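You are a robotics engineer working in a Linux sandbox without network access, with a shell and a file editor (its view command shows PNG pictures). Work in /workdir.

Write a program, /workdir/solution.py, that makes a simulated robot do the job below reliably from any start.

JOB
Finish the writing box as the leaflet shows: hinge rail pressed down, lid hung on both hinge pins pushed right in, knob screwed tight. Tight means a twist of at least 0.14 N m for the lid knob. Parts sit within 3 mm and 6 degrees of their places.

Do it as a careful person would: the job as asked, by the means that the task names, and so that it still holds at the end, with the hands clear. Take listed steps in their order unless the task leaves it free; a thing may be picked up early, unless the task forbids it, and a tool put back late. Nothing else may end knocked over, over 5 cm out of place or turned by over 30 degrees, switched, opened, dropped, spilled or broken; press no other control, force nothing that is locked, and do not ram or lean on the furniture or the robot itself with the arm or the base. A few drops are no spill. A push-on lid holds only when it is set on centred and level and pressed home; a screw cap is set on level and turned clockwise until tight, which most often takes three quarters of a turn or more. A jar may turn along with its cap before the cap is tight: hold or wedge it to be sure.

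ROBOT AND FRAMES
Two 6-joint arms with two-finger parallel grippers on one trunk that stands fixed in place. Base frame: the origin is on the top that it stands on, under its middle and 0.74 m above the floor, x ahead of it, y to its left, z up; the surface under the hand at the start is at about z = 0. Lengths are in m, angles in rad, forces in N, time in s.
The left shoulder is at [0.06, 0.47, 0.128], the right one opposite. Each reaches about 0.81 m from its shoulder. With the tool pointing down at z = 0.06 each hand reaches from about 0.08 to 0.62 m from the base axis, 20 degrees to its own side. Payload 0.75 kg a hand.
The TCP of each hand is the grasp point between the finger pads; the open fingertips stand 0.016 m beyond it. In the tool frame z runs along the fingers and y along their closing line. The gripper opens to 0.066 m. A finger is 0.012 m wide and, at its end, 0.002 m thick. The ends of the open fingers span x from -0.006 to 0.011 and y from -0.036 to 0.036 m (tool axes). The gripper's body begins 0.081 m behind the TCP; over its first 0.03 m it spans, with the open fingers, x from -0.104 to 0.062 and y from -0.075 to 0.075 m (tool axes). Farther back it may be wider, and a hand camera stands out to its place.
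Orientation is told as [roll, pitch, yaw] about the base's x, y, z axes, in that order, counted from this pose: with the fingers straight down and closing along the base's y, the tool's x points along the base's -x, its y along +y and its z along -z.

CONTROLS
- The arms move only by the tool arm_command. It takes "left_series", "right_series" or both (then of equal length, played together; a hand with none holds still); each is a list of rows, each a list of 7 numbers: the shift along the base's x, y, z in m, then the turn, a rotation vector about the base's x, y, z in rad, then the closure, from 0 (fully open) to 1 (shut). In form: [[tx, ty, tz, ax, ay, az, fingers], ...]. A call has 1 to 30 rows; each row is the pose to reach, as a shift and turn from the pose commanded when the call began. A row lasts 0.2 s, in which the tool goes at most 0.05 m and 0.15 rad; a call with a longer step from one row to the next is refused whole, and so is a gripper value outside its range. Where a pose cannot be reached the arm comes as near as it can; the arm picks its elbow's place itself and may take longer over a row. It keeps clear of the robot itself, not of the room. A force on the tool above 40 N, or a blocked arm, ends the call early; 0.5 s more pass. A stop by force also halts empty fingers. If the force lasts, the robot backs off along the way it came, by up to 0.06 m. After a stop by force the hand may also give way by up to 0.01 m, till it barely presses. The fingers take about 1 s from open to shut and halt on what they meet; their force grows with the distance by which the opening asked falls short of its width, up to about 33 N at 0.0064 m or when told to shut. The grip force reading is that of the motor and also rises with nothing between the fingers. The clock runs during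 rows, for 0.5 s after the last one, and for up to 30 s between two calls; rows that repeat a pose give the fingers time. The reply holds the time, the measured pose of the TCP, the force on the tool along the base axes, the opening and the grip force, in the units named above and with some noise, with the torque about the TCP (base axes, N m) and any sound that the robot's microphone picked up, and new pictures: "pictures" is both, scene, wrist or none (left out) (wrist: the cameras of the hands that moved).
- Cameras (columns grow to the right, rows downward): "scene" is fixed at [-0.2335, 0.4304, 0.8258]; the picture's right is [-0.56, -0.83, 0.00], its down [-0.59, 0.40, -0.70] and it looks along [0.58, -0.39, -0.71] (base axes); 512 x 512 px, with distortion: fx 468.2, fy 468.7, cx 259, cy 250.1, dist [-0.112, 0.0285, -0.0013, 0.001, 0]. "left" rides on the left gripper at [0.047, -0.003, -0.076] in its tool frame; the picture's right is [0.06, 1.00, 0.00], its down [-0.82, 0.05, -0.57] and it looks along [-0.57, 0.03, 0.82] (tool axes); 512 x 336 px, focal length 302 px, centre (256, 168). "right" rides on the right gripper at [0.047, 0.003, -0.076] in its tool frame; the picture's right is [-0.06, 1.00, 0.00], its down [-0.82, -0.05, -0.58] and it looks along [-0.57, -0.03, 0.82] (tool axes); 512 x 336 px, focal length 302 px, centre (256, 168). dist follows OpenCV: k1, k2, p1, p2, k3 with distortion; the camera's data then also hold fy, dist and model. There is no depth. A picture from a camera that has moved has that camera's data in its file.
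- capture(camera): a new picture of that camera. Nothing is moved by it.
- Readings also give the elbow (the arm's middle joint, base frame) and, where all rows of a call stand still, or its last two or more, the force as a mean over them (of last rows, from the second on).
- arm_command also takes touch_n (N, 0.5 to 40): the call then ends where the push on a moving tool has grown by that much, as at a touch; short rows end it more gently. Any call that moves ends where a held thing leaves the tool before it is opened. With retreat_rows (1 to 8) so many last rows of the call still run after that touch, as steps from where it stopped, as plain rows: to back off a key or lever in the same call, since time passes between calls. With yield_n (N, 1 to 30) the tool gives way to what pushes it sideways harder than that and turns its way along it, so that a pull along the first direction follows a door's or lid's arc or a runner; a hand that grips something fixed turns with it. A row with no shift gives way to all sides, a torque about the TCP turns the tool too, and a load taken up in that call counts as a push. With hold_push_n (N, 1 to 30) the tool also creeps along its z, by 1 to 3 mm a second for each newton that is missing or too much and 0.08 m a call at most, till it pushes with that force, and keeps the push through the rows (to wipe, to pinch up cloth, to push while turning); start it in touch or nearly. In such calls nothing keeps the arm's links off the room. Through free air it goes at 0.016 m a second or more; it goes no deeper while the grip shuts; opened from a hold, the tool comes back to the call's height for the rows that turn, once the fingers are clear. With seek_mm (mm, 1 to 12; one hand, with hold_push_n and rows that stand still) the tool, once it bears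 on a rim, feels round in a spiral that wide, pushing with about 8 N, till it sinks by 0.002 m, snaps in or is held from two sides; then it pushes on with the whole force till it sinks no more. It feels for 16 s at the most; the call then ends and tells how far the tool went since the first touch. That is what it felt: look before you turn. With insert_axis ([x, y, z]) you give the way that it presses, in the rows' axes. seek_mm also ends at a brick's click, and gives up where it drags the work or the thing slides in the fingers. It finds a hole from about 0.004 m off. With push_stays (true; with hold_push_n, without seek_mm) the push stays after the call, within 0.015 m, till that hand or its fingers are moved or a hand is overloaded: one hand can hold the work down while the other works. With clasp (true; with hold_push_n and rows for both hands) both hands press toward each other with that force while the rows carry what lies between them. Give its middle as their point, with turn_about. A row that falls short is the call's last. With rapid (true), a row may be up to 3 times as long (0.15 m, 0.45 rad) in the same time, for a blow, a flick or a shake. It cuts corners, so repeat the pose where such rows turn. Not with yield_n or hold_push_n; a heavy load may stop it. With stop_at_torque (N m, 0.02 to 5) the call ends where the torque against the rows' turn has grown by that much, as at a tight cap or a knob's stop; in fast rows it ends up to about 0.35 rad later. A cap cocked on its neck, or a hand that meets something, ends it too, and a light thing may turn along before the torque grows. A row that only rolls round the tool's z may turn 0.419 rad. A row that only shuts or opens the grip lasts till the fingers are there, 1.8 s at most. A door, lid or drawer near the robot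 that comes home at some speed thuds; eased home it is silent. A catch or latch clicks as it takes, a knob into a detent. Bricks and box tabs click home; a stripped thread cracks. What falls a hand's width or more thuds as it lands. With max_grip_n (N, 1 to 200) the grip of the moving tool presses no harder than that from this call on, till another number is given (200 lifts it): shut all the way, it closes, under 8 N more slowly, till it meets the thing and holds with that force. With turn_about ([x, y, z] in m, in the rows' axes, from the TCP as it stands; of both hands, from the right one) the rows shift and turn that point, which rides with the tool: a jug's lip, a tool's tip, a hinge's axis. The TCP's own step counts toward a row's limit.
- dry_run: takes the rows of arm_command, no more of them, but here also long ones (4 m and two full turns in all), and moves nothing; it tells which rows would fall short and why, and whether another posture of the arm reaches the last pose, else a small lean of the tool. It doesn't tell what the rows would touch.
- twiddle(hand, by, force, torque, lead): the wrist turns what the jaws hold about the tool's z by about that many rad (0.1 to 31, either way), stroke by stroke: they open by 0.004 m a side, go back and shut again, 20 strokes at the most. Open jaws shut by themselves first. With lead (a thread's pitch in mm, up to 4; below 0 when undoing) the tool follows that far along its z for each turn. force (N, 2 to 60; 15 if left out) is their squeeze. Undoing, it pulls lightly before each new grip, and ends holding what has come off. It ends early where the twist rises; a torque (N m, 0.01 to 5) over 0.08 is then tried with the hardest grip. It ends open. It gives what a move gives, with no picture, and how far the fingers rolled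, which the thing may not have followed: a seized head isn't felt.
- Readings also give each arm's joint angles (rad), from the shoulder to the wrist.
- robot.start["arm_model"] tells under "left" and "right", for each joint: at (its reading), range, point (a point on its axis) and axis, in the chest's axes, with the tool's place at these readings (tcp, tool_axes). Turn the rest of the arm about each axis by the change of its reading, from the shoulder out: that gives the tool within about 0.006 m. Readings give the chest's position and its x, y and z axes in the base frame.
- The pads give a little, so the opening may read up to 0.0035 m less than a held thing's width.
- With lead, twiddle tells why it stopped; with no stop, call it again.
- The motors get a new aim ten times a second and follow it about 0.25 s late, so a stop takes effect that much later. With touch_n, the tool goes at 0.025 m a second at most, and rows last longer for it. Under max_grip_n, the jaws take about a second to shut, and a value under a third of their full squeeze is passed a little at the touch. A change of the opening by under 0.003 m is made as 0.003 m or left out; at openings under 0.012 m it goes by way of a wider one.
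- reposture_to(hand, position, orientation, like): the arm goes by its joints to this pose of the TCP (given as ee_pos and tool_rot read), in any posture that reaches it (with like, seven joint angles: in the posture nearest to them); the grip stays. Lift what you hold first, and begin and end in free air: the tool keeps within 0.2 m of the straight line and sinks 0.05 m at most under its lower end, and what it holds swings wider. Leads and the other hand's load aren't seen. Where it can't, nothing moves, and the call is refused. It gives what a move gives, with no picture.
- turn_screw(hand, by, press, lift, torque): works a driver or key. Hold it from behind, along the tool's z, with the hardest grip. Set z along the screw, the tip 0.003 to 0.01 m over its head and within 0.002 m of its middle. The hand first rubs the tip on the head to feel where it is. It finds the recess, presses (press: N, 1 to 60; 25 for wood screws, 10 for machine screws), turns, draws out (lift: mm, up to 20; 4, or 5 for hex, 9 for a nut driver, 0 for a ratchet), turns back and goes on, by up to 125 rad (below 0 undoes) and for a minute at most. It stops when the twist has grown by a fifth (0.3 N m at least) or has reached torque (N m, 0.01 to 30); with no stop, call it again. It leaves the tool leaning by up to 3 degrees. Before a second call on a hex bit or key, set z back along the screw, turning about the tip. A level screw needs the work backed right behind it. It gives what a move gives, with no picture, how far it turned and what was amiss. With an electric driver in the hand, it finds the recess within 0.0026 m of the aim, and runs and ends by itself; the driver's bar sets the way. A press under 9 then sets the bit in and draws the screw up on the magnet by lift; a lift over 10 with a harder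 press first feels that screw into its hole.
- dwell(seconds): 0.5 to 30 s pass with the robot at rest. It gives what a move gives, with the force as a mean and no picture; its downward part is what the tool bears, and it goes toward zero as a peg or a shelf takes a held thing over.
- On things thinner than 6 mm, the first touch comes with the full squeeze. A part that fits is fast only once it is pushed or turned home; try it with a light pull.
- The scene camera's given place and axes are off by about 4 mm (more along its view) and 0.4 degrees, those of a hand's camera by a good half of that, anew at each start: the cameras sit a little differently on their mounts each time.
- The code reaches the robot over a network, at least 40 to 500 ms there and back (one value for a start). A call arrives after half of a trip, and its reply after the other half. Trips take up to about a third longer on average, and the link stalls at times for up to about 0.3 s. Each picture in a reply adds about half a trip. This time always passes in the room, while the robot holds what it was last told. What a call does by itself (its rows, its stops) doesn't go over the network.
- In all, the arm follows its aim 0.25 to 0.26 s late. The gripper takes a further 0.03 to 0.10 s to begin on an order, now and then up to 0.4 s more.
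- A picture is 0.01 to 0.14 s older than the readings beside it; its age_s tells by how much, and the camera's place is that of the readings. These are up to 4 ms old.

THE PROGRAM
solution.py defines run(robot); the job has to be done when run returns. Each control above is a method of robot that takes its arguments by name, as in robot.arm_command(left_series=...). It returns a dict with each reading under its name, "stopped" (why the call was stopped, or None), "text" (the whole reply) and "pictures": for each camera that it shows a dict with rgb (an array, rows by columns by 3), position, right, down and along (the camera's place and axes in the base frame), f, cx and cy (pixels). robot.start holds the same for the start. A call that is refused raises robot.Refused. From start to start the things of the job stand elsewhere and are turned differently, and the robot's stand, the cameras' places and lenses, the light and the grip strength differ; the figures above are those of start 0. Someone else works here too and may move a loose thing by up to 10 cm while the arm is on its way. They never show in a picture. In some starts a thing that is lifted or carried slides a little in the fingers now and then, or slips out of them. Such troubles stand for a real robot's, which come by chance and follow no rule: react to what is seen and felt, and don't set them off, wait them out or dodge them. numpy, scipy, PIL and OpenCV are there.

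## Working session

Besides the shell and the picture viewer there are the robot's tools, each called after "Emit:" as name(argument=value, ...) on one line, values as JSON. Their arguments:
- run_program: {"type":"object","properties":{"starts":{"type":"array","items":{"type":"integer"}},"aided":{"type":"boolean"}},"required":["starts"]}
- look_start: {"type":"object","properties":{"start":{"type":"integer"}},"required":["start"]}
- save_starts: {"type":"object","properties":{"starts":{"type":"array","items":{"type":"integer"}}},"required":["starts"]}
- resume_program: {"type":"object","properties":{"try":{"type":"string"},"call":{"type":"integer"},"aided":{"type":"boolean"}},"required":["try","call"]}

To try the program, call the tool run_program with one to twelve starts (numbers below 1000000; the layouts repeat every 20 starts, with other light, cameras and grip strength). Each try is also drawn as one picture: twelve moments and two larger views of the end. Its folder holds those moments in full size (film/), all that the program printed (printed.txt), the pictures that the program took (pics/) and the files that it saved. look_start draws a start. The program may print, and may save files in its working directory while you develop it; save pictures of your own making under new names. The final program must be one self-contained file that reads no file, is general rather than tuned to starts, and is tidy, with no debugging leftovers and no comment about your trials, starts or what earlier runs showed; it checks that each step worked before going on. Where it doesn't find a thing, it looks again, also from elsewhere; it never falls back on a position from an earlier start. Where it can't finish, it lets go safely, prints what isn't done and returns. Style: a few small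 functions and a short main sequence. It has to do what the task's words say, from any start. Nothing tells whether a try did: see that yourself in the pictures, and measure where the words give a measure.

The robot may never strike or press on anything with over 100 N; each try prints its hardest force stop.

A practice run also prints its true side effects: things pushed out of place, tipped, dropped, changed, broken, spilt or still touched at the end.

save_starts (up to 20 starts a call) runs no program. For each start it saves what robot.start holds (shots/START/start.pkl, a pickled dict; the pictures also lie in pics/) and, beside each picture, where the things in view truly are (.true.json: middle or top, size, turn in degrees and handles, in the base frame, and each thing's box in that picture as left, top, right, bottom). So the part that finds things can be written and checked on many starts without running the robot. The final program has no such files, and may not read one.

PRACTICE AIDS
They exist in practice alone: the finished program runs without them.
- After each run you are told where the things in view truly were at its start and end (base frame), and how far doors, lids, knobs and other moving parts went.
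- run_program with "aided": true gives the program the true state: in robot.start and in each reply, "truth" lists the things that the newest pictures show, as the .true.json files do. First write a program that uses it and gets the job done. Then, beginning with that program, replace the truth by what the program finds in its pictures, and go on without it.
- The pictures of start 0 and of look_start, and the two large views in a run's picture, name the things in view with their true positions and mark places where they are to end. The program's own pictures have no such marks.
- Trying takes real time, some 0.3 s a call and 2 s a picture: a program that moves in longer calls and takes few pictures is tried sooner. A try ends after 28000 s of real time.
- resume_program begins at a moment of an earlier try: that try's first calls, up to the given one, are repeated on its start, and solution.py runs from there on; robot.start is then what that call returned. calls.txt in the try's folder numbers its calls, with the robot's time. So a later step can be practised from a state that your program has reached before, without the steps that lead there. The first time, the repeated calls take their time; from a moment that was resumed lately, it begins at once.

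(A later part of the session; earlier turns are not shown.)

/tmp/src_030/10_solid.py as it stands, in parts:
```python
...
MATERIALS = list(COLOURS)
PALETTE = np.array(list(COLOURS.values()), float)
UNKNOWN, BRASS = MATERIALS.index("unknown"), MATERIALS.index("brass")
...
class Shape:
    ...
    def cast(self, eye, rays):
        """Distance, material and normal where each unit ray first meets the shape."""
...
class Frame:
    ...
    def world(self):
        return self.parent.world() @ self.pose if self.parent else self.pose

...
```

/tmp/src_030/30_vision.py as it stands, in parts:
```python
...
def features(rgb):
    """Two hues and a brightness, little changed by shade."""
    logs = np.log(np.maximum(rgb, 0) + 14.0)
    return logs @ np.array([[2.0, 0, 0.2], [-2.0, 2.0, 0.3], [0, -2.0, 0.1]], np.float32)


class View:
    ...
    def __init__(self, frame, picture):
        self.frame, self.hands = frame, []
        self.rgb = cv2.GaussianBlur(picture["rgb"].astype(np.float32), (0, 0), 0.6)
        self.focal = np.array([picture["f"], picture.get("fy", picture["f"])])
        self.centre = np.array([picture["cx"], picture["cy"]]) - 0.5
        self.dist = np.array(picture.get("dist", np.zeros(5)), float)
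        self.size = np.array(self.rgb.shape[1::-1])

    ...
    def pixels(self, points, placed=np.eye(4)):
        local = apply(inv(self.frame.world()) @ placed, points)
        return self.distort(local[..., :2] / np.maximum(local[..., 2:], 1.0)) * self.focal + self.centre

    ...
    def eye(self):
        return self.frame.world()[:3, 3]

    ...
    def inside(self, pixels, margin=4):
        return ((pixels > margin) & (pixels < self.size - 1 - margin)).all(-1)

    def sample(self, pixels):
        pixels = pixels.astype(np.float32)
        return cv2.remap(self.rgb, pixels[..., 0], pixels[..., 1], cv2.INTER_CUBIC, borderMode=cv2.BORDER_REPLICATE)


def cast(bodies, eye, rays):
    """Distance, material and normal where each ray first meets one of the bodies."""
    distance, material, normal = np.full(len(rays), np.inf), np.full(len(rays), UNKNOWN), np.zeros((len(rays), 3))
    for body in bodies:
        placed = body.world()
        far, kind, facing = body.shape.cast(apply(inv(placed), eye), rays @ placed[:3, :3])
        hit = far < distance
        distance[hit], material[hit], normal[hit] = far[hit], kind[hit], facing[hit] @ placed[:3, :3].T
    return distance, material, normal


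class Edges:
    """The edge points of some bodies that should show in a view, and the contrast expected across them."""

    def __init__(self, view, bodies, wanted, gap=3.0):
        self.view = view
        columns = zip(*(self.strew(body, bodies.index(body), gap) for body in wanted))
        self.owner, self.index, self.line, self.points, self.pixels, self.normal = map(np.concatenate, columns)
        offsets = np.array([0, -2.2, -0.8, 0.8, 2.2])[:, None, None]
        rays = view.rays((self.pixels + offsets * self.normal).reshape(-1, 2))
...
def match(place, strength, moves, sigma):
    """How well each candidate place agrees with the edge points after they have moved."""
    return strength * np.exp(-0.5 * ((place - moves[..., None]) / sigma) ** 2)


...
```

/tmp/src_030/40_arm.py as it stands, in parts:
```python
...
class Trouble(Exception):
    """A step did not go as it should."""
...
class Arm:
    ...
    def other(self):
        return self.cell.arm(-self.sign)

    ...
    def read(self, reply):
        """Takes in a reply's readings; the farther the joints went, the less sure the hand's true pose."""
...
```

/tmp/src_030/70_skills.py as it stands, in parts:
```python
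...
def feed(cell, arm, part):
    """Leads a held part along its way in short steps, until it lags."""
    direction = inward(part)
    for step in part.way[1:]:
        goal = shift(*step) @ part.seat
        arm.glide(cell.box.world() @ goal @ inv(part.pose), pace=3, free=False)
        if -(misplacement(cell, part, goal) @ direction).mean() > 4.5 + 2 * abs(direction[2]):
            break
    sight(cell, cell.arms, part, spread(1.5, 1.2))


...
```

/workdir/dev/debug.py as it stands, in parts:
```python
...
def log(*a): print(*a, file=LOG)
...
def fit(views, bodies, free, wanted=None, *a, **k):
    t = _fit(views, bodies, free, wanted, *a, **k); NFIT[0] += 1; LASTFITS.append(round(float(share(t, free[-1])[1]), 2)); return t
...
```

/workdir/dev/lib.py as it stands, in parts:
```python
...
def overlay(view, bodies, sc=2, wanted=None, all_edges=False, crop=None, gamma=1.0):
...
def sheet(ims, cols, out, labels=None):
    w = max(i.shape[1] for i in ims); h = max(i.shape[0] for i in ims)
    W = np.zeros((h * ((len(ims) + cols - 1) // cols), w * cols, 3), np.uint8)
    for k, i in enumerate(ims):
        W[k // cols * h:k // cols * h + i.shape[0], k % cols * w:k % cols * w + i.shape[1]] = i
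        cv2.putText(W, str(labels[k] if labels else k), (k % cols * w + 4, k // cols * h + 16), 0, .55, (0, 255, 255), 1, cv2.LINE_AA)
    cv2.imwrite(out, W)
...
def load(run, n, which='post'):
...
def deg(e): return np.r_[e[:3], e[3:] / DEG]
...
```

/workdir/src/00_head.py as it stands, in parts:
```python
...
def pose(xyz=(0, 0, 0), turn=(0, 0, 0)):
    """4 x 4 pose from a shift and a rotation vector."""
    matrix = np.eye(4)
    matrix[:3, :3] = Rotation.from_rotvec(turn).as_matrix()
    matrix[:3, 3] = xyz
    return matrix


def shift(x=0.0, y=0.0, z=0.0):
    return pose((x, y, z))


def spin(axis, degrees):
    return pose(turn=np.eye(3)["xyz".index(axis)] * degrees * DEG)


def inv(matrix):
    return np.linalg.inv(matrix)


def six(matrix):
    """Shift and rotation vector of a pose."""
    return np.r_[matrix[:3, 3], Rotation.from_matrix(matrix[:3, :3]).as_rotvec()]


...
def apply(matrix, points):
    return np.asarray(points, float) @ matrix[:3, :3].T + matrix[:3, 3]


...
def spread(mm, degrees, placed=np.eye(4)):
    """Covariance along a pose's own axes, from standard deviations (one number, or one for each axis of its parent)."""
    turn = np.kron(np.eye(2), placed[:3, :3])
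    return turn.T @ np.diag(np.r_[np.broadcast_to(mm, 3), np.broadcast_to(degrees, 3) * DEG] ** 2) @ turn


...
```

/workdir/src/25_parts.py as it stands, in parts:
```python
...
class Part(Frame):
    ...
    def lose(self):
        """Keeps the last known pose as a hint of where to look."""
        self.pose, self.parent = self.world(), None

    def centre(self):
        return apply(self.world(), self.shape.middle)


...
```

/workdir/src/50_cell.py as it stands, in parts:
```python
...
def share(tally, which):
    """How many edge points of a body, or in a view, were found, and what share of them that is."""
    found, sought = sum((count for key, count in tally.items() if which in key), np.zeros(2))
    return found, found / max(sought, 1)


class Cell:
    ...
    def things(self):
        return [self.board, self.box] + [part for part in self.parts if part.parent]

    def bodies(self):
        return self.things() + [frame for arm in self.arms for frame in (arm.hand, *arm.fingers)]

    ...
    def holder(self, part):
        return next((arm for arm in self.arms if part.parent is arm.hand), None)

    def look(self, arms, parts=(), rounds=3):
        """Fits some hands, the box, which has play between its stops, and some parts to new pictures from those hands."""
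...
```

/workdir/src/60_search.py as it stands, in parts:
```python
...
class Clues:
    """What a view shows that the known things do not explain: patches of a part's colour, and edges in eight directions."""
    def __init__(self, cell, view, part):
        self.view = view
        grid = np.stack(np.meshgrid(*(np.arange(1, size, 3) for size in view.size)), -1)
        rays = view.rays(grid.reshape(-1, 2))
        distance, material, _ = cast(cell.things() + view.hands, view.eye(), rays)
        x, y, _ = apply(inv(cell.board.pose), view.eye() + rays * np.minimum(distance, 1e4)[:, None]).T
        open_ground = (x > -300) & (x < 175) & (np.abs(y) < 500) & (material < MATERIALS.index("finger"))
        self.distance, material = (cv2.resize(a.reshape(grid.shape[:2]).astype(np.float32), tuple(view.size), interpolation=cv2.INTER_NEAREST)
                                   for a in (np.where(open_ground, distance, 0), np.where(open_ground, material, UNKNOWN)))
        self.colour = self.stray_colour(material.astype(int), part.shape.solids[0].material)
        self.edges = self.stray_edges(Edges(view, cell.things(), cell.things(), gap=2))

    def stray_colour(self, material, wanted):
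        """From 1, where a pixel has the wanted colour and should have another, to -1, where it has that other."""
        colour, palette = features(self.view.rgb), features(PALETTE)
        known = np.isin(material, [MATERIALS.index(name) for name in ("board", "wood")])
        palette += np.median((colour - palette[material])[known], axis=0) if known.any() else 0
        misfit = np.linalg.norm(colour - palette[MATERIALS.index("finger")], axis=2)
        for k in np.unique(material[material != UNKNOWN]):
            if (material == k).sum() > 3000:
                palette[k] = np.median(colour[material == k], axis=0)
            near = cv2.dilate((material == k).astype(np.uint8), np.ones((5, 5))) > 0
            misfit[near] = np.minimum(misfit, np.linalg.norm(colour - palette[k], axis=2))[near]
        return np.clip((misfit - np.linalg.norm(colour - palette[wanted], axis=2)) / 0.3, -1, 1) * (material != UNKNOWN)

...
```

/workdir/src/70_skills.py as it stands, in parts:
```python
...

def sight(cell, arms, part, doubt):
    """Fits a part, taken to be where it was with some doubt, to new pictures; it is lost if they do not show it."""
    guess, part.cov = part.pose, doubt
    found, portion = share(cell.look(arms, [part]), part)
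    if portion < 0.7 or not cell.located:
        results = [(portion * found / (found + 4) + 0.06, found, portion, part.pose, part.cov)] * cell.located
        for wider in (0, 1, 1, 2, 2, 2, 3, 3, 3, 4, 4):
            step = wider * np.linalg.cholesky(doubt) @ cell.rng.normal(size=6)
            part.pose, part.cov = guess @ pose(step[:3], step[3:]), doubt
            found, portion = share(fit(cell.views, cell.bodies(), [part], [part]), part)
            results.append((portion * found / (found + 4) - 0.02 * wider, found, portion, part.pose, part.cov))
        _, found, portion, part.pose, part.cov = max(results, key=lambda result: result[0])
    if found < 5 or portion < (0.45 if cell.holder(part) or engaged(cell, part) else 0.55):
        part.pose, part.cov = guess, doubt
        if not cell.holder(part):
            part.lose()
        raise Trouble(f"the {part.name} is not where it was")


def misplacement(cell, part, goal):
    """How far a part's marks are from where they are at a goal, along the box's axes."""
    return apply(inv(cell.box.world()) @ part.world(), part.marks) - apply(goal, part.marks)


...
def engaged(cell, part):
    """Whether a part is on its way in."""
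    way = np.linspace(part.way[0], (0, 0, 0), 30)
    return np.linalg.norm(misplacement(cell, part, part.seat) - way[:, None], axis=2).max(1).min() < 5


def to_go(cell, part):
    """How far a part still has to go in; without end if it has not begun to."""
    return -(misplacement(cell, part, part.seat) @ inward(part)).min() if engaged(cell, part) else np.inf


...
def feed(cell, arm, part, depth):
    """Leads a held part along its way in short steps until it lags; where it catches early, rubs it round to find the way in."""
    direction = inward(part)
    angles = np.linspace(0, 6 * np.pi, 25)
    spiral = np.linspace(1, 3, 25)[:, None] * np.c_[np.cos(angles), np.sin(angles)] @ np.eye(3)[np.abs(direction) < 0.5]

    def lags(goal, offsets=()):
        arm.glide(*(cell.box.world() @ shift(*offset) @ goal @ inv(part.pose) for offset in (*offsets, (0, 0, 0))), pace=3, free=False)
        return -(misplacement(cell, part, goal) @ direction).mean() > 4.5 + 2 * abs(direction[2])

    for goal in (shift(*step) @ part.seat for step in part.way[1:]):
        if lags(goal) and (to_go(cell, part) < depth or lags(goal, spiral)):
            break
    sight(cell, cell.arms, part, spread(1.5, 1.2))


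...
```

```bash
cd /workdir && cat > dev/vz.py <<'E'
# zoomed overlays round the free part: vz.py out run:n ...
import sys
exec(open('/workdir/dev/lib.py').read())
ims=[];labs=[]
for a in sys.argv[2:]:
    run,n=a.split(':')
    cell,views,free=load('/workdir/runs/'+run,int(n)); p=free[-1]
    for v in views:
        c=v.pixels(p.centre()[None])[0]; h=int(os.environ.get('H',70)); x,y=int(np.clip(c[0]-h,0,v.size[0]-2*h)),int(np.clip(c[1]-h*0.75,0,v.size[1]-1.5*h))
        ims.append(overlay(v,cell.bodies(),sc=190/h,gamma=0.8,wanted=[p],crop=(x,y,x+2*h,y+1.5*h))); labs.append(a[4:]+' '+v.frame.name)
sheet(ims,4,sys.argv[1],labs)
E
python3 dev/vz.py /tmp/a.png 033_start15:{58,59,60,62,64,65,66}; grep -A3 "look 6[56] \|look 59 \|look 6[024] " runs/033_start15/log.txt | grep -v "^--" | cut -c1-220; grep REFIT runs/033_start15/log.txt | grep "left pin" | cut -c1-220
```

```text
  look 59 call 323 t 2.8 box [-0.49 -0.73  0.07]
      left moved [ 0.3   0.06 -0.28  0.01  0.14 -0.08] board:111/165 box:257/288 hinge rail:86/141 lid:42/91 left pin:62/64
      right moved [-0.33  0.12 -0.2  -0.03 -0.06 -0.01] board:197/225 hinge rail:205/232 lid:274/293 left pin:24/25 right pin:9/10 knob:31/34
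      left pin moved [ 0.07  1.99  1.9  -2.8   0.1   1.06] at [-16.44 113.73  80.96  -2.67   0.04   1.54] est-true [ 0.5  1.7 -3.1] yaw 43.0 tilt 102
  look 60 call 333 t 1.8 box [-0.69 -0.81 -0.05]
      left moved [-0.03  0.02  0.34 -0.02 -0.04 -0.1 ] board:96/129 box:140/154 hinge rail:63/132 lid:30/59 left pin:58/61
      right moved [ 0.02  0.09  0.26  0.02  0.02 -0.08] board:227/263 hinge rail:206/238 lid:269/294 left pin:26/35 right pin:8/10 knob:31/34
      left pin moved [-0.16  0.03  0.28 -2.31 -0.09 -0.22] at [-22.32 146.32  79.6   -2.55  -0.36  -0.32] est-true [ 0.1  1.2 -1.5] yaw 36.0 tilt 99
  look 62 call 346 t 1.8 box [-0.71 -0.73 -0.14]
      left moved [-0.3  -0.09 -0.28  0.01 -0.05  0.15] board:83/115 box:93/96 hinge rail:85/152 lid:29/66 left pin:67/70
      right moved [-0.02  0.04 -0.02  0.02  0.03  0.07] board:228/258 hinge rail:213/245 lid:269/295 left pin:32/39 right pin:8/10 knob:29/33
      left pin moved [ 0.01 -0.03  0.   -0.19 -0.02  0.09] at [-21.88 146.57  79.45  -0.23  -0.16   0.14] est-true [-0.2  0.6 -1.3] yaw 19.0 tilt 94
  look 64 call 362 t 1.4 box [-0.1  -1.19 -0.41]
      left moved [ 0.41 -0.13 -0.31 -0.04  0.07 -0.03] board:76/99 box:79/88 hinge rail:79/149 lid:41/68 left pin:73/78
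      right moved [-0.02  0.08  0.07 -0.    0.04 -0.06] board:234/266 hinge rail:217/243 lid:269/292 left pin:21/32 right pin:8/10 knob:29/33
      left pin moved [-0.08  0.15  0.13 -0.23  0.1  -0.76] at [-21.09 146.86  79.23  -0.35   0.09  -0.61] est-true [ 0.6  1.5 -3.5] yaw 45.0 tilt 101
  look 65 call 374 t 1.9 box [-0.05 -1.25 -0.43]
      left moved [-0.47  0.31  0.18  0.   -0.2   0.1 ] board:103/161 box:269/297 hinge rail:60/145 lid:97/187 left pin:40/43
      right moved [ 0.02 -0.14 -0.16 -0.01  0.04 -0.01] board:179/193 hinge rail:203/241 lid:266/293 left pin:6/7 right pin:6/8 knob:29/33
      left pin moved [ 0.04  1.6   1.77 -1.1   0.03  0.59] at [-22.94 103.18  80.76  -0.53   0.43   0.64] est-true [ 0.9 -1.2 -9.9] yaw 71.0 tilt 121
  look 66 call 380 t 1.4 box [ 0.16 -1.04 -0.32]
      left moved [-0.22 -0.2   0.22  0.13 -0.03 -0.06] board:313/371 box:226/255 hinge rail:204/235 lid:156/206 left pin:12/31
      right moved [ 0.17  0.09  0.01 -0.01 -0.01  0.03] board:289/314 hinge rail:217/243 lid:266/292 left pin:7/18 right pin:8/10 knob:29/33 pen rest:35/41
      left pin moved [ 0.24 -2.69 -0.05  0.13  0.01  0.05] at [-21.93 100.88  81.07  -0.41   0.32   0.89] est-true [ 52.1 -56.4  62.4] yaw -50.0 tilt 87
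      REFIT left pin at [-21.57  91.1   80.98   0.71   1.53   1.64] est-true [ 52.6 -66.1  62. ] yaw -50.0 tilt 87 [0.39, 0.44, 0.43, 0.33, 0.31, 0.38, 0.27, 0.27, 0.49, 0.61, 0.51, 0.38]
```

View /tmp/a.png

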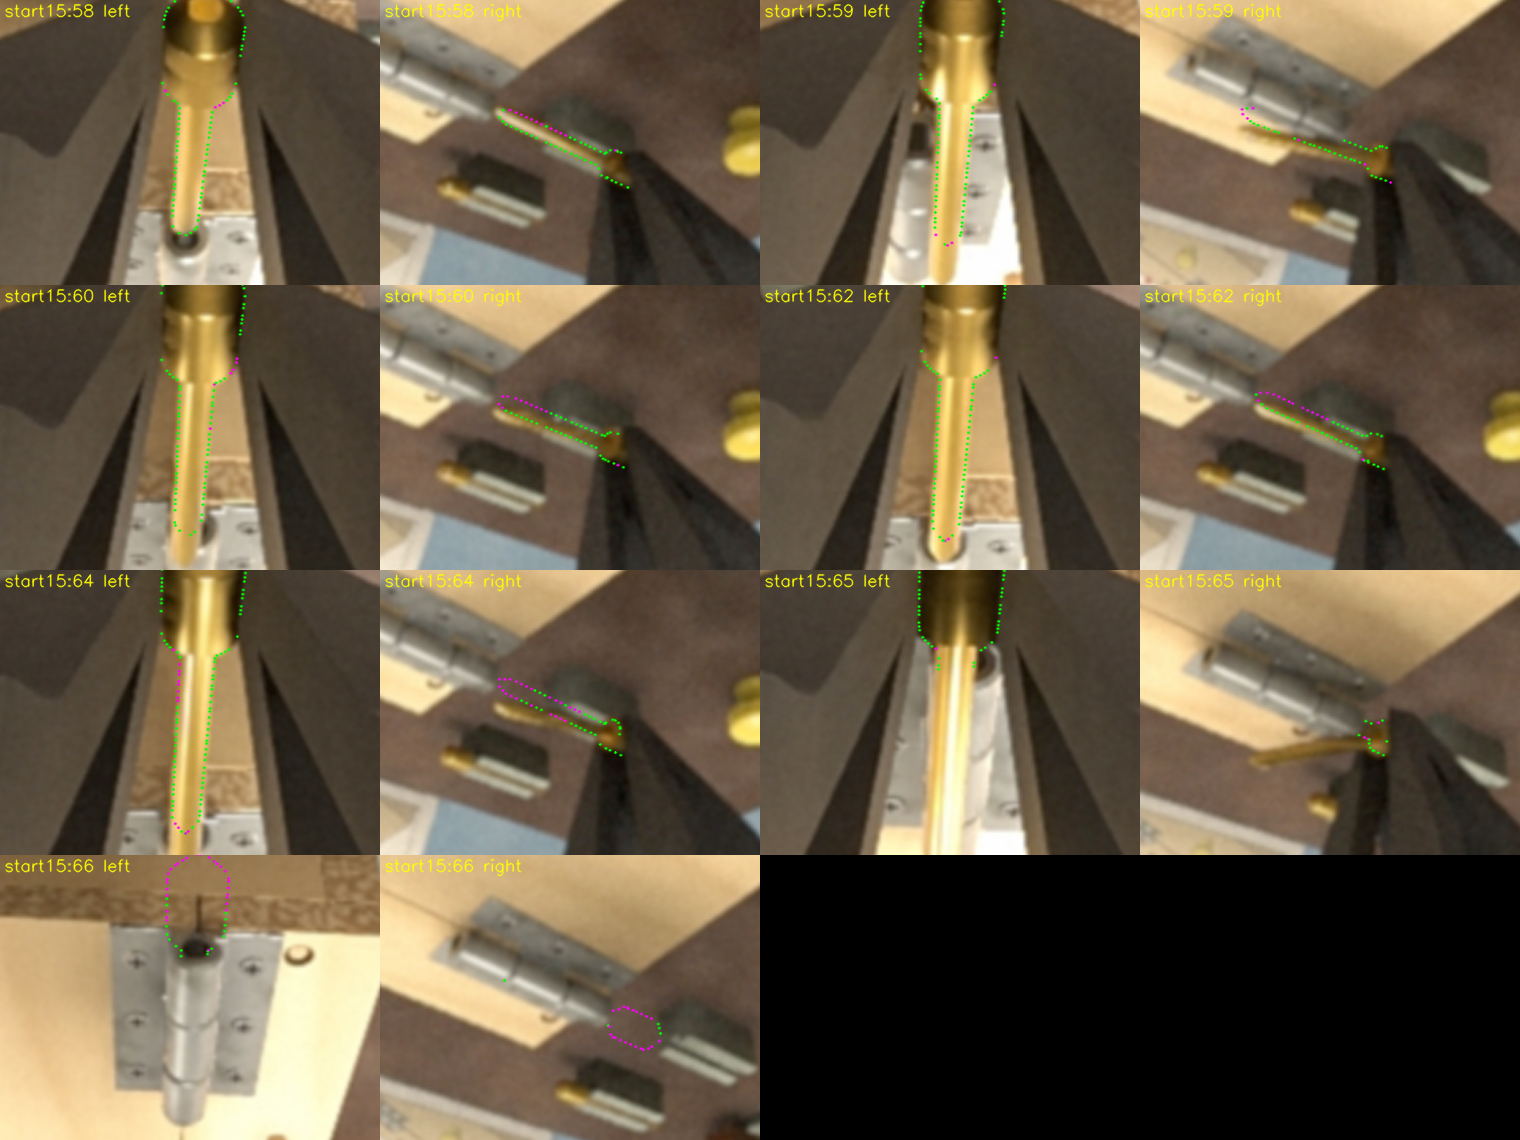

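```bash
cd /workdir && cat > dev/t39.py <<'E'
# presence statistics: true sights and ghosts
exec(open('/workdir/dev/lib.py').read())
import re
def tint(cell, views, part):
    """share of a part's pixels nearer in hue to its material than to what would show without it"""
    votes=[]
    for view in views:
        clue=Clues.__new__(Clues); parent=part.parent; placed=part.world()
        bodies=cell.bodies(); rest=[b for b in bodies if b is not part]
        grid=np.stack(np.meshgrid(*(np.arange(4,s,8) for s in view.size)),-1).reshape(-1,2)
        _,mat,_=cast(bodies,view.eye(),view.rays(grid))
        col=features(view.rgb[grid[:,1],grid[:,0]]); pal=features(PALETTE)
        known=np.isin(mat,[1,2,3]); pal=pal+np.median((col-pal[mat])[known],axis=0)
        sh=part.shape; pts=0.6*sh.points+0.4*sh.centres[sh.solid]; pts=pts[::max(len(pts)//300,1)]
        px=view.pixels(pts,placed); px=px[view.inside(px)]
        if not len(px): continue
        rays=view.rays(px); d1,m1,_=part.shape.cast(apply(inv(placed),view.eye()),rays@placed[:3,:3]); d0,m0,_=cast(rest,view.eye(),rays)
        ok=(d1<d0)&(m0!=UNKNOWN)&(np.linalg.norm(pal[m0]-pal[m1],axis=1)>0.4)
        c=features(view.sample(px[None])[0])
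        v=((c-pal[m0])*(pal[m1]-pal[m0])).sum(1)/(((pal[m1]-pal[m0])**2).sum(1)+1e-9)
        votes+=list(v[ok])
    return np.median(votes) if len(votes)>3 else np.nan
for run in sorted(sum((glob.glob('/workdir/runs/'+a) for a in sys.argv[1].split(',')),[])):
    L=open(run+'/log.txt').read().split('\n'); out=[]; gh=[]
    for i,l in enumerate(L):
        m=re.match(r"      (left pin|right pin|knob|pen rest) moved .* est-true \[(.*?)\]",l)
        if not m: continue
        n=int(next(x for x in L[i::-1] if x.startswith('  look')).split()[1]); err=np.linalg.norm(np.array(m[2].split(),float))
        cell,views,free=load(run,n); p=free[-1]; p.cov=spread(.3,.3)
        if p.parent is None: continue
        f,po=share(fit(views,cell.bodies(),[p],[p],rounds=1),p)
        st='held' if cell.holder(p) else 'eng' if engaged(cell,p) else 'lie'
        print('S',run[14:],n,p.name.replace(' ','_'),st,len(views),'err %.1f portion %.2f found %.0f tint %.2f'%(err,po,f,tint(cell,views,p)),flush=True)
        if not engaged(cell,p) and len(views)==2:
            g=Part(**{k:getattr(p,k) for k in p.__dataclass_fields__}); cell.parts=cell.parts+[g]; g.parent=cell.box; best=(0,0,None)
            if np.linalg.norm(p.centre()-apply(cell.box.world()@p.seat,p.shape.middle))<25: continue
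            for w in range(8):
                d=spread((0.3,3,0.3),0.5) if 'pin' in p.name else spread(1.5,1.5); s=(w//2)*np.linalg.cholesky(d)@cell.rng.normal(size=6); g.pose,g.cov=p.seat@pose(s[:3],s[3:]),d
                f,po=share(fit(views,cell.bodies(),[g],[g]),g)
                if f>=5: best=max(best,(po,f,g.pose),key=lambda b:b[0])
            if best[2] is not None:
                g.pose=best[2]; print('G',run[14:],n,p.name.replace(' ','_'),'ghost',2,'err 99 portion %.2f found %.0f tint %.2f'%(best[0],best[1],tint(cell,views,g)),flush=True)
E
(python3 dev/t39.py '033_start4,033_start15,033_start8,028_start0,028_start18' > /tmp/o1 2>&1 &  python3 dev/t39.py '033_start10,033_start12,033_start16,031_start6,028_start7' > /tmp/o2 2>&1; wait); cat /tmp/o1 /tmp/o2 > /tmp/o3; python3 - <<'E'
import numpy as np, collections
d=collections.defaultdict(list)
for l in open('/tmp/o3'):
    w=l.split()
    if w[0] not in 'SG': print(l); continue
    d[(w[3].replace('left_','').replace('right_',''),w[4],'ok' if float(w[7])<3 else 'bad')].append((float(w[9]),float(w[13])))
for k in sorted(d):
    a=np.array(d[k]); print(k,len(a),'portion',np.percentile(a[:,0],[0,5,50,95,100]).round(2),'tint',np.nanpercentile(a[:,1],[0,5,50,95,100]).round(2),np.isnan(a[:,1]).sum())
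E
```

```text
('knob', 'eng', 'ok') 36 portion [0.88 0.9  0.98 1.   1.  ] tint [0.67 0.81 0.91 0.98 0.99] 0
('knob', 'ghost', 'bad') 8 portion [0.14 0.15 0.22 0.24 0.24] tint [0.02 0.02 0.04 0.07 0.07] 0
('knob', 'held', 'bad') 1 portion [0.92 0.92 0.92 0.92 0.92] tint [0.93 0.93 0.93 0.93 0.93] 0
('knob', 'held', 'ok') 48 portion [0.57 0.64 0.91 0.95 0.95] tint [0.5  0.7  0.89 0.95 1.01] 0
('knob', 'lie', 'bad') 1 portion [0.05 0.05 0.05 0.05 0.05] tint [-0.01 -0.01 -0.01 -0.01 -0.01] 0
('knob', 'lie', 'ok') 34 portion [0.   0.38 0.99 1.   1.  ] tint [0.34 0.4  0.84 0.94 0.95] 2
('pen_rest', 'eng', 'ok') 10 portion [0.86 0.86 0.9  0.97 0.99] tint [0.74 0.74 0.8  0.87 0.87] 0
('pen_rest', 'ghost', 'bad') 8 portion [0.31 0.32 0.36 0.42 0.44] tint [0.26 0.26 0.3  0.32 0.32] 0
('pen_rest', 'held', 'ok') 41 portion [0.78 0.79 0.83 0.99 1.  ] tint [0.26 0.33 0.78 0.84 0.88] 0
('pen_rest', 'lie', 'ok') 22 portion [0.91 0.92 0.99 1.   1.  ] tint [0.46 0.48 0.57 0.69 0.7 ] 0
('pin', 'eng', 'bad') 1 portion [0.42 0.42 0.42 0.42 0.42] tint [0.04 0.04 0.04 0.04 0.04] 0
('pin', 'eng', 'ok') 61 portion [0.78 0.92 0.97 1.   1.  ] tint [0.52 0.63 0.75 0.83 0.85] 0
('pin', 'ghost', 'bad') 62 portion [0.36 0.45 0.57 0.72 0.8 ] tint [0.   0.   0.05 0.14 0.19] 0
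('pin', 'held', 'bad') 14 portion [0.74 0.78 0.95 1.   1.  ] tint [0.21 0.26 0.59 0.84 0.85] 1
('pin', 'held', 'ok') 125 portion [0.71 0.87 0.96 1.   1.  ] tint [0.41 0.5  0.64 0.85 0.96] 0
('pin', 'lie', 'ok') 86 portion [0.71 0.81 0.97 1.   1.  ] tint [0.54 0.61 0.78 0.9  0.98] 0
```

```bash
cd /workdir && sed -e 's/(left pin|right pin|knob|pen rest)/(partition|hinge rail|lid)/' -e 's/if not engaged(cell,p) and len(views)==2:/if False:/' -e 's/return np.median(votes) if len(votes)>3/return np.clip(votes,0,1).mean() if len(votes)>8/' dev/t39.py > /tmp/t39b.py; (python3 /tmp/t39b.py '033_start4,033_start15,033_start8,028_start0,028_start18,030_start9' > /tmp/o1 2>&1 &  python3 /tmp/t39b.py '033_start10,033_start12,033_start16,031_start6,028_start7,030_start3,030_start11' > /tmp/o2 2>&1; wait); cat /tmp/o1 /tmp/o2 > /tmp/o4; cat > /tmp/st.py <<'E'
import numpy as np, collections,sys
d=collections.defaultdict(list)
for l in open(sys.argv[1]):
    w=l.split()
    if w[0] not in 'SG': print(l); continue
    d[(w[3].replace('left_','').replace('right_',''),w[4],'ok' if float(w[7])<3 else 'bad')].append((float(w[9]),float(w[13])))
for k in sorted(d):
    a=np.array(d[k]); print(k,len(a),'portion',np.percentile(a[:,0],[0,5,50,95,100]).round(2),'tint',np.nanpercentile(a[:,1],[0,5,50,95,100]).round(2),np.isnan(a[:,1]).sum(),'sum',np.nanpercentile(a.sum(1),[0,5,95,100]).round(2))
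E
python3 /tmp/st.py /tmp/o4; awk '$8>3' /tmp/o3 /tmp/o4 | grep ^S
```

```text
('hinge_rail', 'eng', 'ok') 10 portion [0.86 0.87 0.9  0.92 0.92] tint [0.73 0.74 0.79 0.85 0.85] 0 sum [1.61 1.63 1.75 1.75]
('hinge_rail', 'held', 'bad') 6 portion [0.81 0.81 0.88 0.98 0.99] tint [0.9  0.9  0.94 0.99 0.99] 0 sum [1.71 1.71 1.97 1.98]
('hinge_rail', 'held', 'ok') 58 portion [0.71 0.8  0.88 0.93 0.99] tint [0.46 0.73 0.8  0.92 1.  ] 0 sum [1.35 1.5  1.81 1.99]
('hinge_rail', 'lie', 'bad') 2 portion [0.04 0.08 0.48 0.88 0.92] tint [0.07 0.11 0.44 0.78 0.82] 0 sum [0.11 0.19 1.66 1.74]
('hinge_rail', 'lie', 'ok') 35 portion [0.85 0.87 0.9  0.97 0.98] tint [0.59 0.7  0.78 0.87 0.91] 0 sum [1.47 1.58 1.8  1.89]
('lid', 'eng', 'ok') 20 portion [0.86 0.87 0.91 0.94 0.97] tint [0.85 0.85 0.9  0.94 0.95] 0 sum [1.73 1.74 1.86 1.88]
('lid', 'held', 'ok') 68 portion [0.79 0.82 0.9  0.94 0.96] tint [0.81 0.82 0.85 0.89 0.91] 0 sum [1.64 1.67 1.8  1.81]
('lid', 'lie', 'bad') 1 portion [0.05 0.05 0.05 0.05 0.05] tint [0.49 0.49 0.49 0.49 0.49] 0 sum [0.54 0.54 0.54 0.54]
('lid', 'lie', 'ok') 29 portion [0.65 0.79 0.92 0.95 0.96] tint [0.71 0.75 0.88 0.94 0.94] 0 sum [1.36 1.56 1.87 1.89]
('partition', 'eng', 'ok') 13 portion [0.87 0.88 0.92 0.99 0.99] tint [0.97 0.98 1.   1.   1.  ] 0 sum [1.86 1.87 1.99 1.99]
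('partition', 'held', 'bad') 5 portion [0.72 0.73 0.85 0.98 1.  ] tint [0.86 0.87 0.9  0.94 0.94] 0 sum [1.58 1.6  1.91 1.94]
('partition', 'held', 'ok') 94 portion [0.59 0.6  0.77 0.96 1.  ] tint [0.59 0.68 0.86 1.   1.  ] 0 sum [1.26 1.32 1.94 1.98]
('partition', 'lie', 'bad') 1 portion [0.14 0.14 0.14 0.14 0.14] tint [0.14 0.14 0.14 0.14 0.14] 0 sum [0.28 0.28 0.28 0.28]
('partition', 'lie', 'ok') 38 portion [0.66 0.79 0.99 1.   1.  ] tint [0.51 0.54 0.64 0.7  0.73] 8 sum [1.4  1.49 1.7  1.72]
S 028_start18 73 knob lie 1 err 72.1 portion 0.05 found 3 tint -0.01
S 033_start15 59 left_pin held 2 err 3.6 portion 0.95 found 84 tint 0.65
S 033_start15 63 left_pin held 2 err 3.7 portion 0.90 found 87 tint 0.52
S 033_start15 64 left_pin held 2 err 3.9 portion 0.85 found 96 tint 0.42
S 033_start15 65 left_pin held 2 err 10.0 portion 0.95 found 53 tint 0.29
S 033_start15 66 left_pin eng 2 err 98.9 portion 0.42 found 20 tint 0.04
S 033_start15 78 right_pin held 1 err 3.7 portion 0.95 found 32 tint 0.59
S 033_start15 79 right_pin held 1 err 3.6 portion 0.97 found 31 tint 0.58
S 033_start15 81 right_pin held 1 err 3.7 portion 0.96 found 57 tint 0.81
S 033_start15 143 knob held 1 err 3.8 portion 0.92 found 69 tint 0.93
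S 033_start10 128 right_pin held 2 err 6.1 portion 0.80 found 71 tint 0.21
S 033_start10 129 right_pin held 2 err 5.1 portion 0.74 found 67 tint 0.35
S 033_start16 120 right_pin held 1 err 3.7 portion 0.99 found 39 tint 0.76
S 033_start16 121 right_pin held 1 err 4.7 portion 1.00 found 61 tint 0.82
S 033_start16 122 right_pin held 1 err 7.0 portion 1.00 found 89 tint 0.85
S 028_start0 35 lid lie 1 err 58.9 portion 0.05 found 14 tint 0.49
S 030_start9 25 partition held 1 err 3.3 portion 0.90 found 72 tint 0.89
S 030_start9 29 partition held 1 err 5.5 portion 1.00 found 90 tint 0.94
S 030_start9 30 partition held 1 err 6.1 portion 0.76 found 97 tint 0.93
S 033_start15 31 hinge_rail lie 1 err 3.1 portion 0.92 found 389 tint 0.82
S 033_start8 24 partition lie 1 err 154.3 portion 0.14 found 11 tint 0.14
S 033_start8 66 hinge_rail held 1 err 3.4 portion 0.94 found 175 tint 0.99
S 030_start3 26 partition held 1 err 5.6 portion 0.85 found 88 tint 0.90
S 030_start3 27 partition held 1 err 6.6 portion 0.72 found 86 tint 0.86
S 033_start10 49 hinge_rail lie 1 err 91.8 portion 0.04 found 10 tint 0.07
S 033_start10 58 hinge_rail held 1 err 3.5 portion 0.81 found 229 tint 0.90
S 033_start10 61 hinge_rail held 1 err 3.6 portion 0.99 found 105 tint 0.99
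S 033_start10 62 hinge_rail held 1 err 4.3 portion 0.92 found 97 tint 0.94
S 033_start10 63 hinge_rail held 1 err 3.7 portion 0.84 found 133 tint 0.95
S 033_start10 64 hinge_rail held 1 err 4.3 portion 0.82 found 144 tint 0.90
```

```bash
cd /workdir && python3 - <<'E'
s=open('/workdir/src/30_vision.py').read()
s=s.replace("        self.frame, self.hands = frame, []\n","        self.frame, self.hands, self.cast = frame, [], None\n".replace("self.cast","self.balance"))
s=s.replace('''

def cast(bodies, eye, rays):''','''
    def palette(self, bodies):
        """The features of each material under this picture's light, judged by the board and the wood in it."""
        if self.balance is None:
            grid = np.stack(np.meshgrid(*(np.arange(4, size, 8) for size in self.size)), -1).reshape(-1, 2)
            material = cast(bodies + self.hands, self.eye(), self.rays(grid))[1]
            known = np.isin(material, [MATERIALS.index(name) for name in ("board", "wood", "pine")])
            offsets = features(self.rgb[grid[:, 1], grid[:, 0]]) - features(PALETTE[material])
            self.balance = np.median(offsets[known], axis=0) if known.any() else 0
        return features(PALETTE) + self.balance


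def cast(bodies, eye, rays):''',1)
s=s.replace('''class Edges:''','''def tint(views, bodies, part):
    """How far, from 0 to 1, a part's pixels have its own colour rather than that of what lies behind it."""
    shape, others, votes = part.shape, [body for body in bodies if body is not part], []
    points = (0.6 * shape.points + 0.4 * shape.centres[shape.solid])[::len(shape.points) // 400 + 1]
    for view in views:
        pixels, palette = view.pixels(points, part.world()), view.palette(others)
        (near, own, _), (far, behind, _) = (cast(some, view.eye(), view.rays(pixels)) for some in ([part], others + view.hands))
        change = palette[own] - palette[behind]
        vote = ((features(view.sample(pixels[None])[0]) - palette[behind]) * change).sum(1) / ((change ** 2).sum(1) + 1e-9)
        votes.extend(vote[view.inside(pixels) & (near < far) & (behind != UNKNOWN) & (np.linalg.norm(change, axis=1) > 0.4)])
    return np.clip(votes, 0, 1).mean() if len(votes) > 8 else 0.6


class Edges:''',1)
s=s.rstrip('\n')+'\n'
open('/workdir/src/30_vision.py','w').write(s)

s=open('/workdir/src/40_arm.py').read()
open('/workdir/src/40_arm.py','w').write('\n\n'+s.lstrip('\n'))

s=open('/workdir/src/60_search.py').read()
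s=s.replace("self.stray_colour(material.astype(int), part.shape.solids[0].material)","self.stray_colour(material.astype(int), view.palette(cell.things()), part.shape.solids[0].material)")
old=s[s.index("    def stray_colour"):s.index("        misfit = np.linalg.norm(colour - palette[MATERIALS")]
s=s.replace(old,'''    def stray_colour(self, material, palette, wanted):
        """From 1, where a pixel has the wanted colour and should have another, to -1, where it has that other."""
        colour = features(self.view.rgb)
''')
open('/workdir/src/60_search.py','w').write(s)

s=open('/workdir/src/70_skills.py').read()
old=s[s.index("def sight("):s.index("def misplacement")]
new='''def rate(cell, part, tally):
    """How strongly the latest views show a part where it was fitted: the evidence, up to 2, and on how many edge points it rests."""
    found, portion = share(tally, part)
    return (portion + tint(cell.views, cell.bodies(), part), found / portion) if found > 5 else (0, 5)


def sight(cell, arms, part, doubt):
    """Fits a part to new pictures, from where it was and, if need be, from poses round that; it is lost if they do not show it."""
    guess, part.cov, held = part.pose, doubt, cell.holder(part)
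    evidence, points = rate(cell, part, cell.look(arms, [part]))
    results = [((evidence - 0.92) * points, evidence, part.pose, part.cov)] * cell.located
    tries = []
    if evidence < 1.45 or not cell.located:
        tries += [guess @ pose(*np.split(wider * np.linalg.cholesky(doubt) @ cell.rng.normal(size=6), 2)) for wider in (0, 1, 1, 2, 2, 3, 3, 4, 4)]
    if held and (evidence < 1.45 or points < 150):
        tries += [shift(3, 0, 9) @ spin("y", swivel) @ shift(-3, 0, -9) @ guess for swivel in (4, -4, 9, -9, 16, -16, 28, -28)]
    for part.pose in tries:
        part.cov = doubt
        evidence, points = rate(cell, part, fit(cell.views, cell.bodies(), [part], [part]))
        results.append(((evidence - 1) * points, evidence, part.pose, part.cov))
    _, evidence, part.pose, part.cov = max(results, key=lambda result: result[0])
    if evidence < 1.05:
        part.pose, part.cov = guess, doubt
        if not held:
            part.lose()
        raise Trouble(f"the {part.name} is not where it was")


'''
s=s.replace(old,new)
s=s.replace("        if lags(goal) and (to_go(cell, part) < depth or lags(goal, spiral)):","        if lags(goal) and (part in cell.pins or to_go(cell, part) < depth or lags(goal, spiral)):")
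s=s.replace('''until it lags; where it catches early, rubs it round to find the way in."""''','''until it lags.

    Where it catches early it is rubbed round to find the way in, unless it is a pin, which would swivel in the fingers.
    """''')
open('/workdir/src/70_skills.py','w').write(s)
E
cat > dev/t40.py <<'E'
# replay stored sights: t40.py runs [names] [looks]
exec(open('/workdir/dev/lib.py').read())
import re
_rate=rate; EV=[]
def rate(*a): r=_rate(*a); EV.append(r); return r
for run in sorted(sum((glob.glob('/workdir/runs/'+a) for a in sys.argv[1].split(',')),[])):
    L=open(run+'/log.txt').read().split('\n')
    for i,l in enumerate(L):
        m=re.match(r"      (left pin|right pin|knob|pen rest|partition|hinge rail|lid) moved .* est-true \[(.*?)\](.*)",l)
        if not m or (len(sys.argv)>2 and not any(k in m[1] for k in sys.argv[2].split(','))): continue
        n=int(next(x for x in L[i::-1] if x.startswith('  look')).split()[1]); err=np.array(m[2].split(),float)
        if len(sys.argv)>3 and str(n) not in sys.argv[3].split(','): continue
        cell,views,free=load(run,n); p=free[-1]; true=apply(inv(cell.board.pose)@p.world(),p.shape.middle)-err
        cell,views,free=load(run,n,'prior'); p=free[-1]; arms=[a for f in free for a in cell.arms if a.hand is f]
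        for a in cell.arms: a.rebias=lambda:None
        cell.view=lambda cam:next(v for v in views if v.frame is cam)
        st='held' if cell.holder(p) else 'eng' if engaged(cell,p) else 'lie'; EV.clear(); t0=time.time()
        try: sight(cell,arms,p,p.cov); res='ok'
        except Trouble: res='LOST'
        e=apply(inv(cell.board.pose)@p.world(),p.shape.middle)-true
        print(run[14:],n,p.name.replace(' ','_'),st,len(views),res,'old %.1f new %.1f first %.2f %.0f best %.2f n %d t %.1f'%(np.linalg.norm(err),np.linalg.norm(e),*EV[0],max(x[0] for x in EV),len(EV),time.time()-t0),deg(six(inv(cell.box.world())@p.world()))[3:].round(),m[3],flush=True)
E
python3 dev/t40.py 033_start15 pin 57,58,59,60,61,62,63,64,65,66;  python3 dev/t40.py 033_start10 pin 125,126,127,128,129,130,131
```

```text
033_start15 57 left_pin held 2 ok old 0.4 new 0.3 first 1.66 89 best 1.67 n 9 t 1.5 [-0.  1. -1.]  yaw -2.0 tilt 90
033_start15 58 left_pin held 2 ok old 0.5 new 0.3 first 1.46 91 best 1.46 n 9 t 0.9 [-0.  0.  0.]  yaw -4.0 tilt 89
033_start15 59 left_pin held 2 ok old 3.6 new 0.7 first 1.50 91 best 1.68 n 9 t 1.0 [-12.  -0.   1.]  yaw 43.0 tilt 102
033_start15 60 left_pin held 2 ok old 1.9 new 0.1 first 1.46 97 best 1.62 n 9 t 1.1 [-8. -0. -1.]  yaw 36.0 tilt 99
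033_start15 61 left_pin held 2 ok old 1.9 new 1.9 first 1.56 102 best 1.62 n 9 t 1.0 [-2. -0. -1.]  yaw 27.0 tilt 97
033_start15 62 left_pin held 2 ok old 1.4 new 1.4 first 1.53 106 best 1.58 n 9 t 1.0 [-0. -0.  0.]  yaw 19.0 tilt 94
033_start15 63 left_pin held 2 ok old 3.7 new 0.4 first 1.39 96 best 1.60 n 18 t 1.6 [-13.  -0.   1.]  yaw 52.0 tilt 103
033_start15 64 left_pin held 2 ok old 3.9 new 0.9 first 1.25 114 best 1.54 n 18 t 1.5 [-11.   0.  -1.]  yaw 45.0 tilt 101
033_start15 65 left_pin held 2 ok old 10.0 new 0.5 first 1.33 50 best 1.74 n 18 t 1.4 [-30.   0.  -1.]  yaw 71.0 tilt 121
033_start15 66 left_pin eng 2 LOST old 98.9 new 97.3 first 0.52 49 best 0.52 n 10 t 1.0 [-1.  0.  1.]  yaw -50.0 tilt 87
033_start10 125 right_pin lie 2 ok old 0.8 new 0.8 first 1.67 81 best 1.67 n 1 t 0.4 [  -1.   -5. -180.]  yaw 177.0 tilt 87
033_start10 126 right_pin lie 1 ok old 0.5 new 0.4 first 1.82 76 best 1.82 n 1 t 0.5 [  1.   4. 180.]  yaw 177.0 tilt 87
033_start10 127 right_pin lie 1 ok old 1.5 new 1.5 first 1.76 79 best 1.76 n 1 t 0.3 [  4.   3. 180.]  yaw 177.0 tilt 87
033_start10 128 right_pin held 2 ok old 6.1 new 1.8 first 1.07 85 best 1.53 n 18 t 2.0 [ -2.   1. 179.]  yaw 177.0 tilt 89
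033_start10 129 right_pin held 2 ok old 5.1 new 2.5 first 1.13 89 best 1.41 n 18 t 1.4 [ -0.  22. 177.]  yaw 148.0 tilt 82
033_start10 130 right_pin held 2 ok old 2.4 new 1.9 first 1.06 86 best 1.40 n 18 t 1.4 [ -0.  11. 178.]  yaw 151.0 tilt 83
033_start10 131 right_pin held 2 ok old 1.1 new 1.1 first 1.40 87 best 1.40 n 18 t 1.4 [  0.   4. 180.]  yaw 167.0 tilt 87
```

```bash
cd /workdir; ls; wc -l src/*.py; cat dev/mk.sh; ls runs | tail -30
```

```text
__pycache__
dev
pics
runs
shots
solution.py
src
start0
   92 src/00_head.py
  117 src/10_solid.py
   97 src/20_model.py
   84 src/25_parts.py
  230 src/30_vision.py
  197 src/40_arm.py
  167 src/50_cell.py
  222 src/60_search.py
   96 src/65_grasps.py
  255 src/70_skills.py
  140 src/80_steps.py
   46 src/90_main.py
 1743 total
#!/bin/bash
# usage: mk.sh            final program
#        mk.sh d [file]   with logging, and an experiment
cd /workdir
if [ -z "$1" ]; then cat src/*.py > solution.py; else cat src/*.py dev/debug.py $2 > solution.py; fi
python3 -m py_compile solution.py && wc -l solution.py
027_start0
027_start18
027_start19
027_start2
027_start5
027_start9
028_start0
028_start18
028_start2
028_start5
028_start7
028_start9
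029_start5
030_start11
030_start14
030_start17
030_start3
030_start5
030_start9
031_start1
031_start10
031_start4
031_start6
032_start1
033_start10
033_start12
033_start15
033_start16
033_start4
033_start8
```

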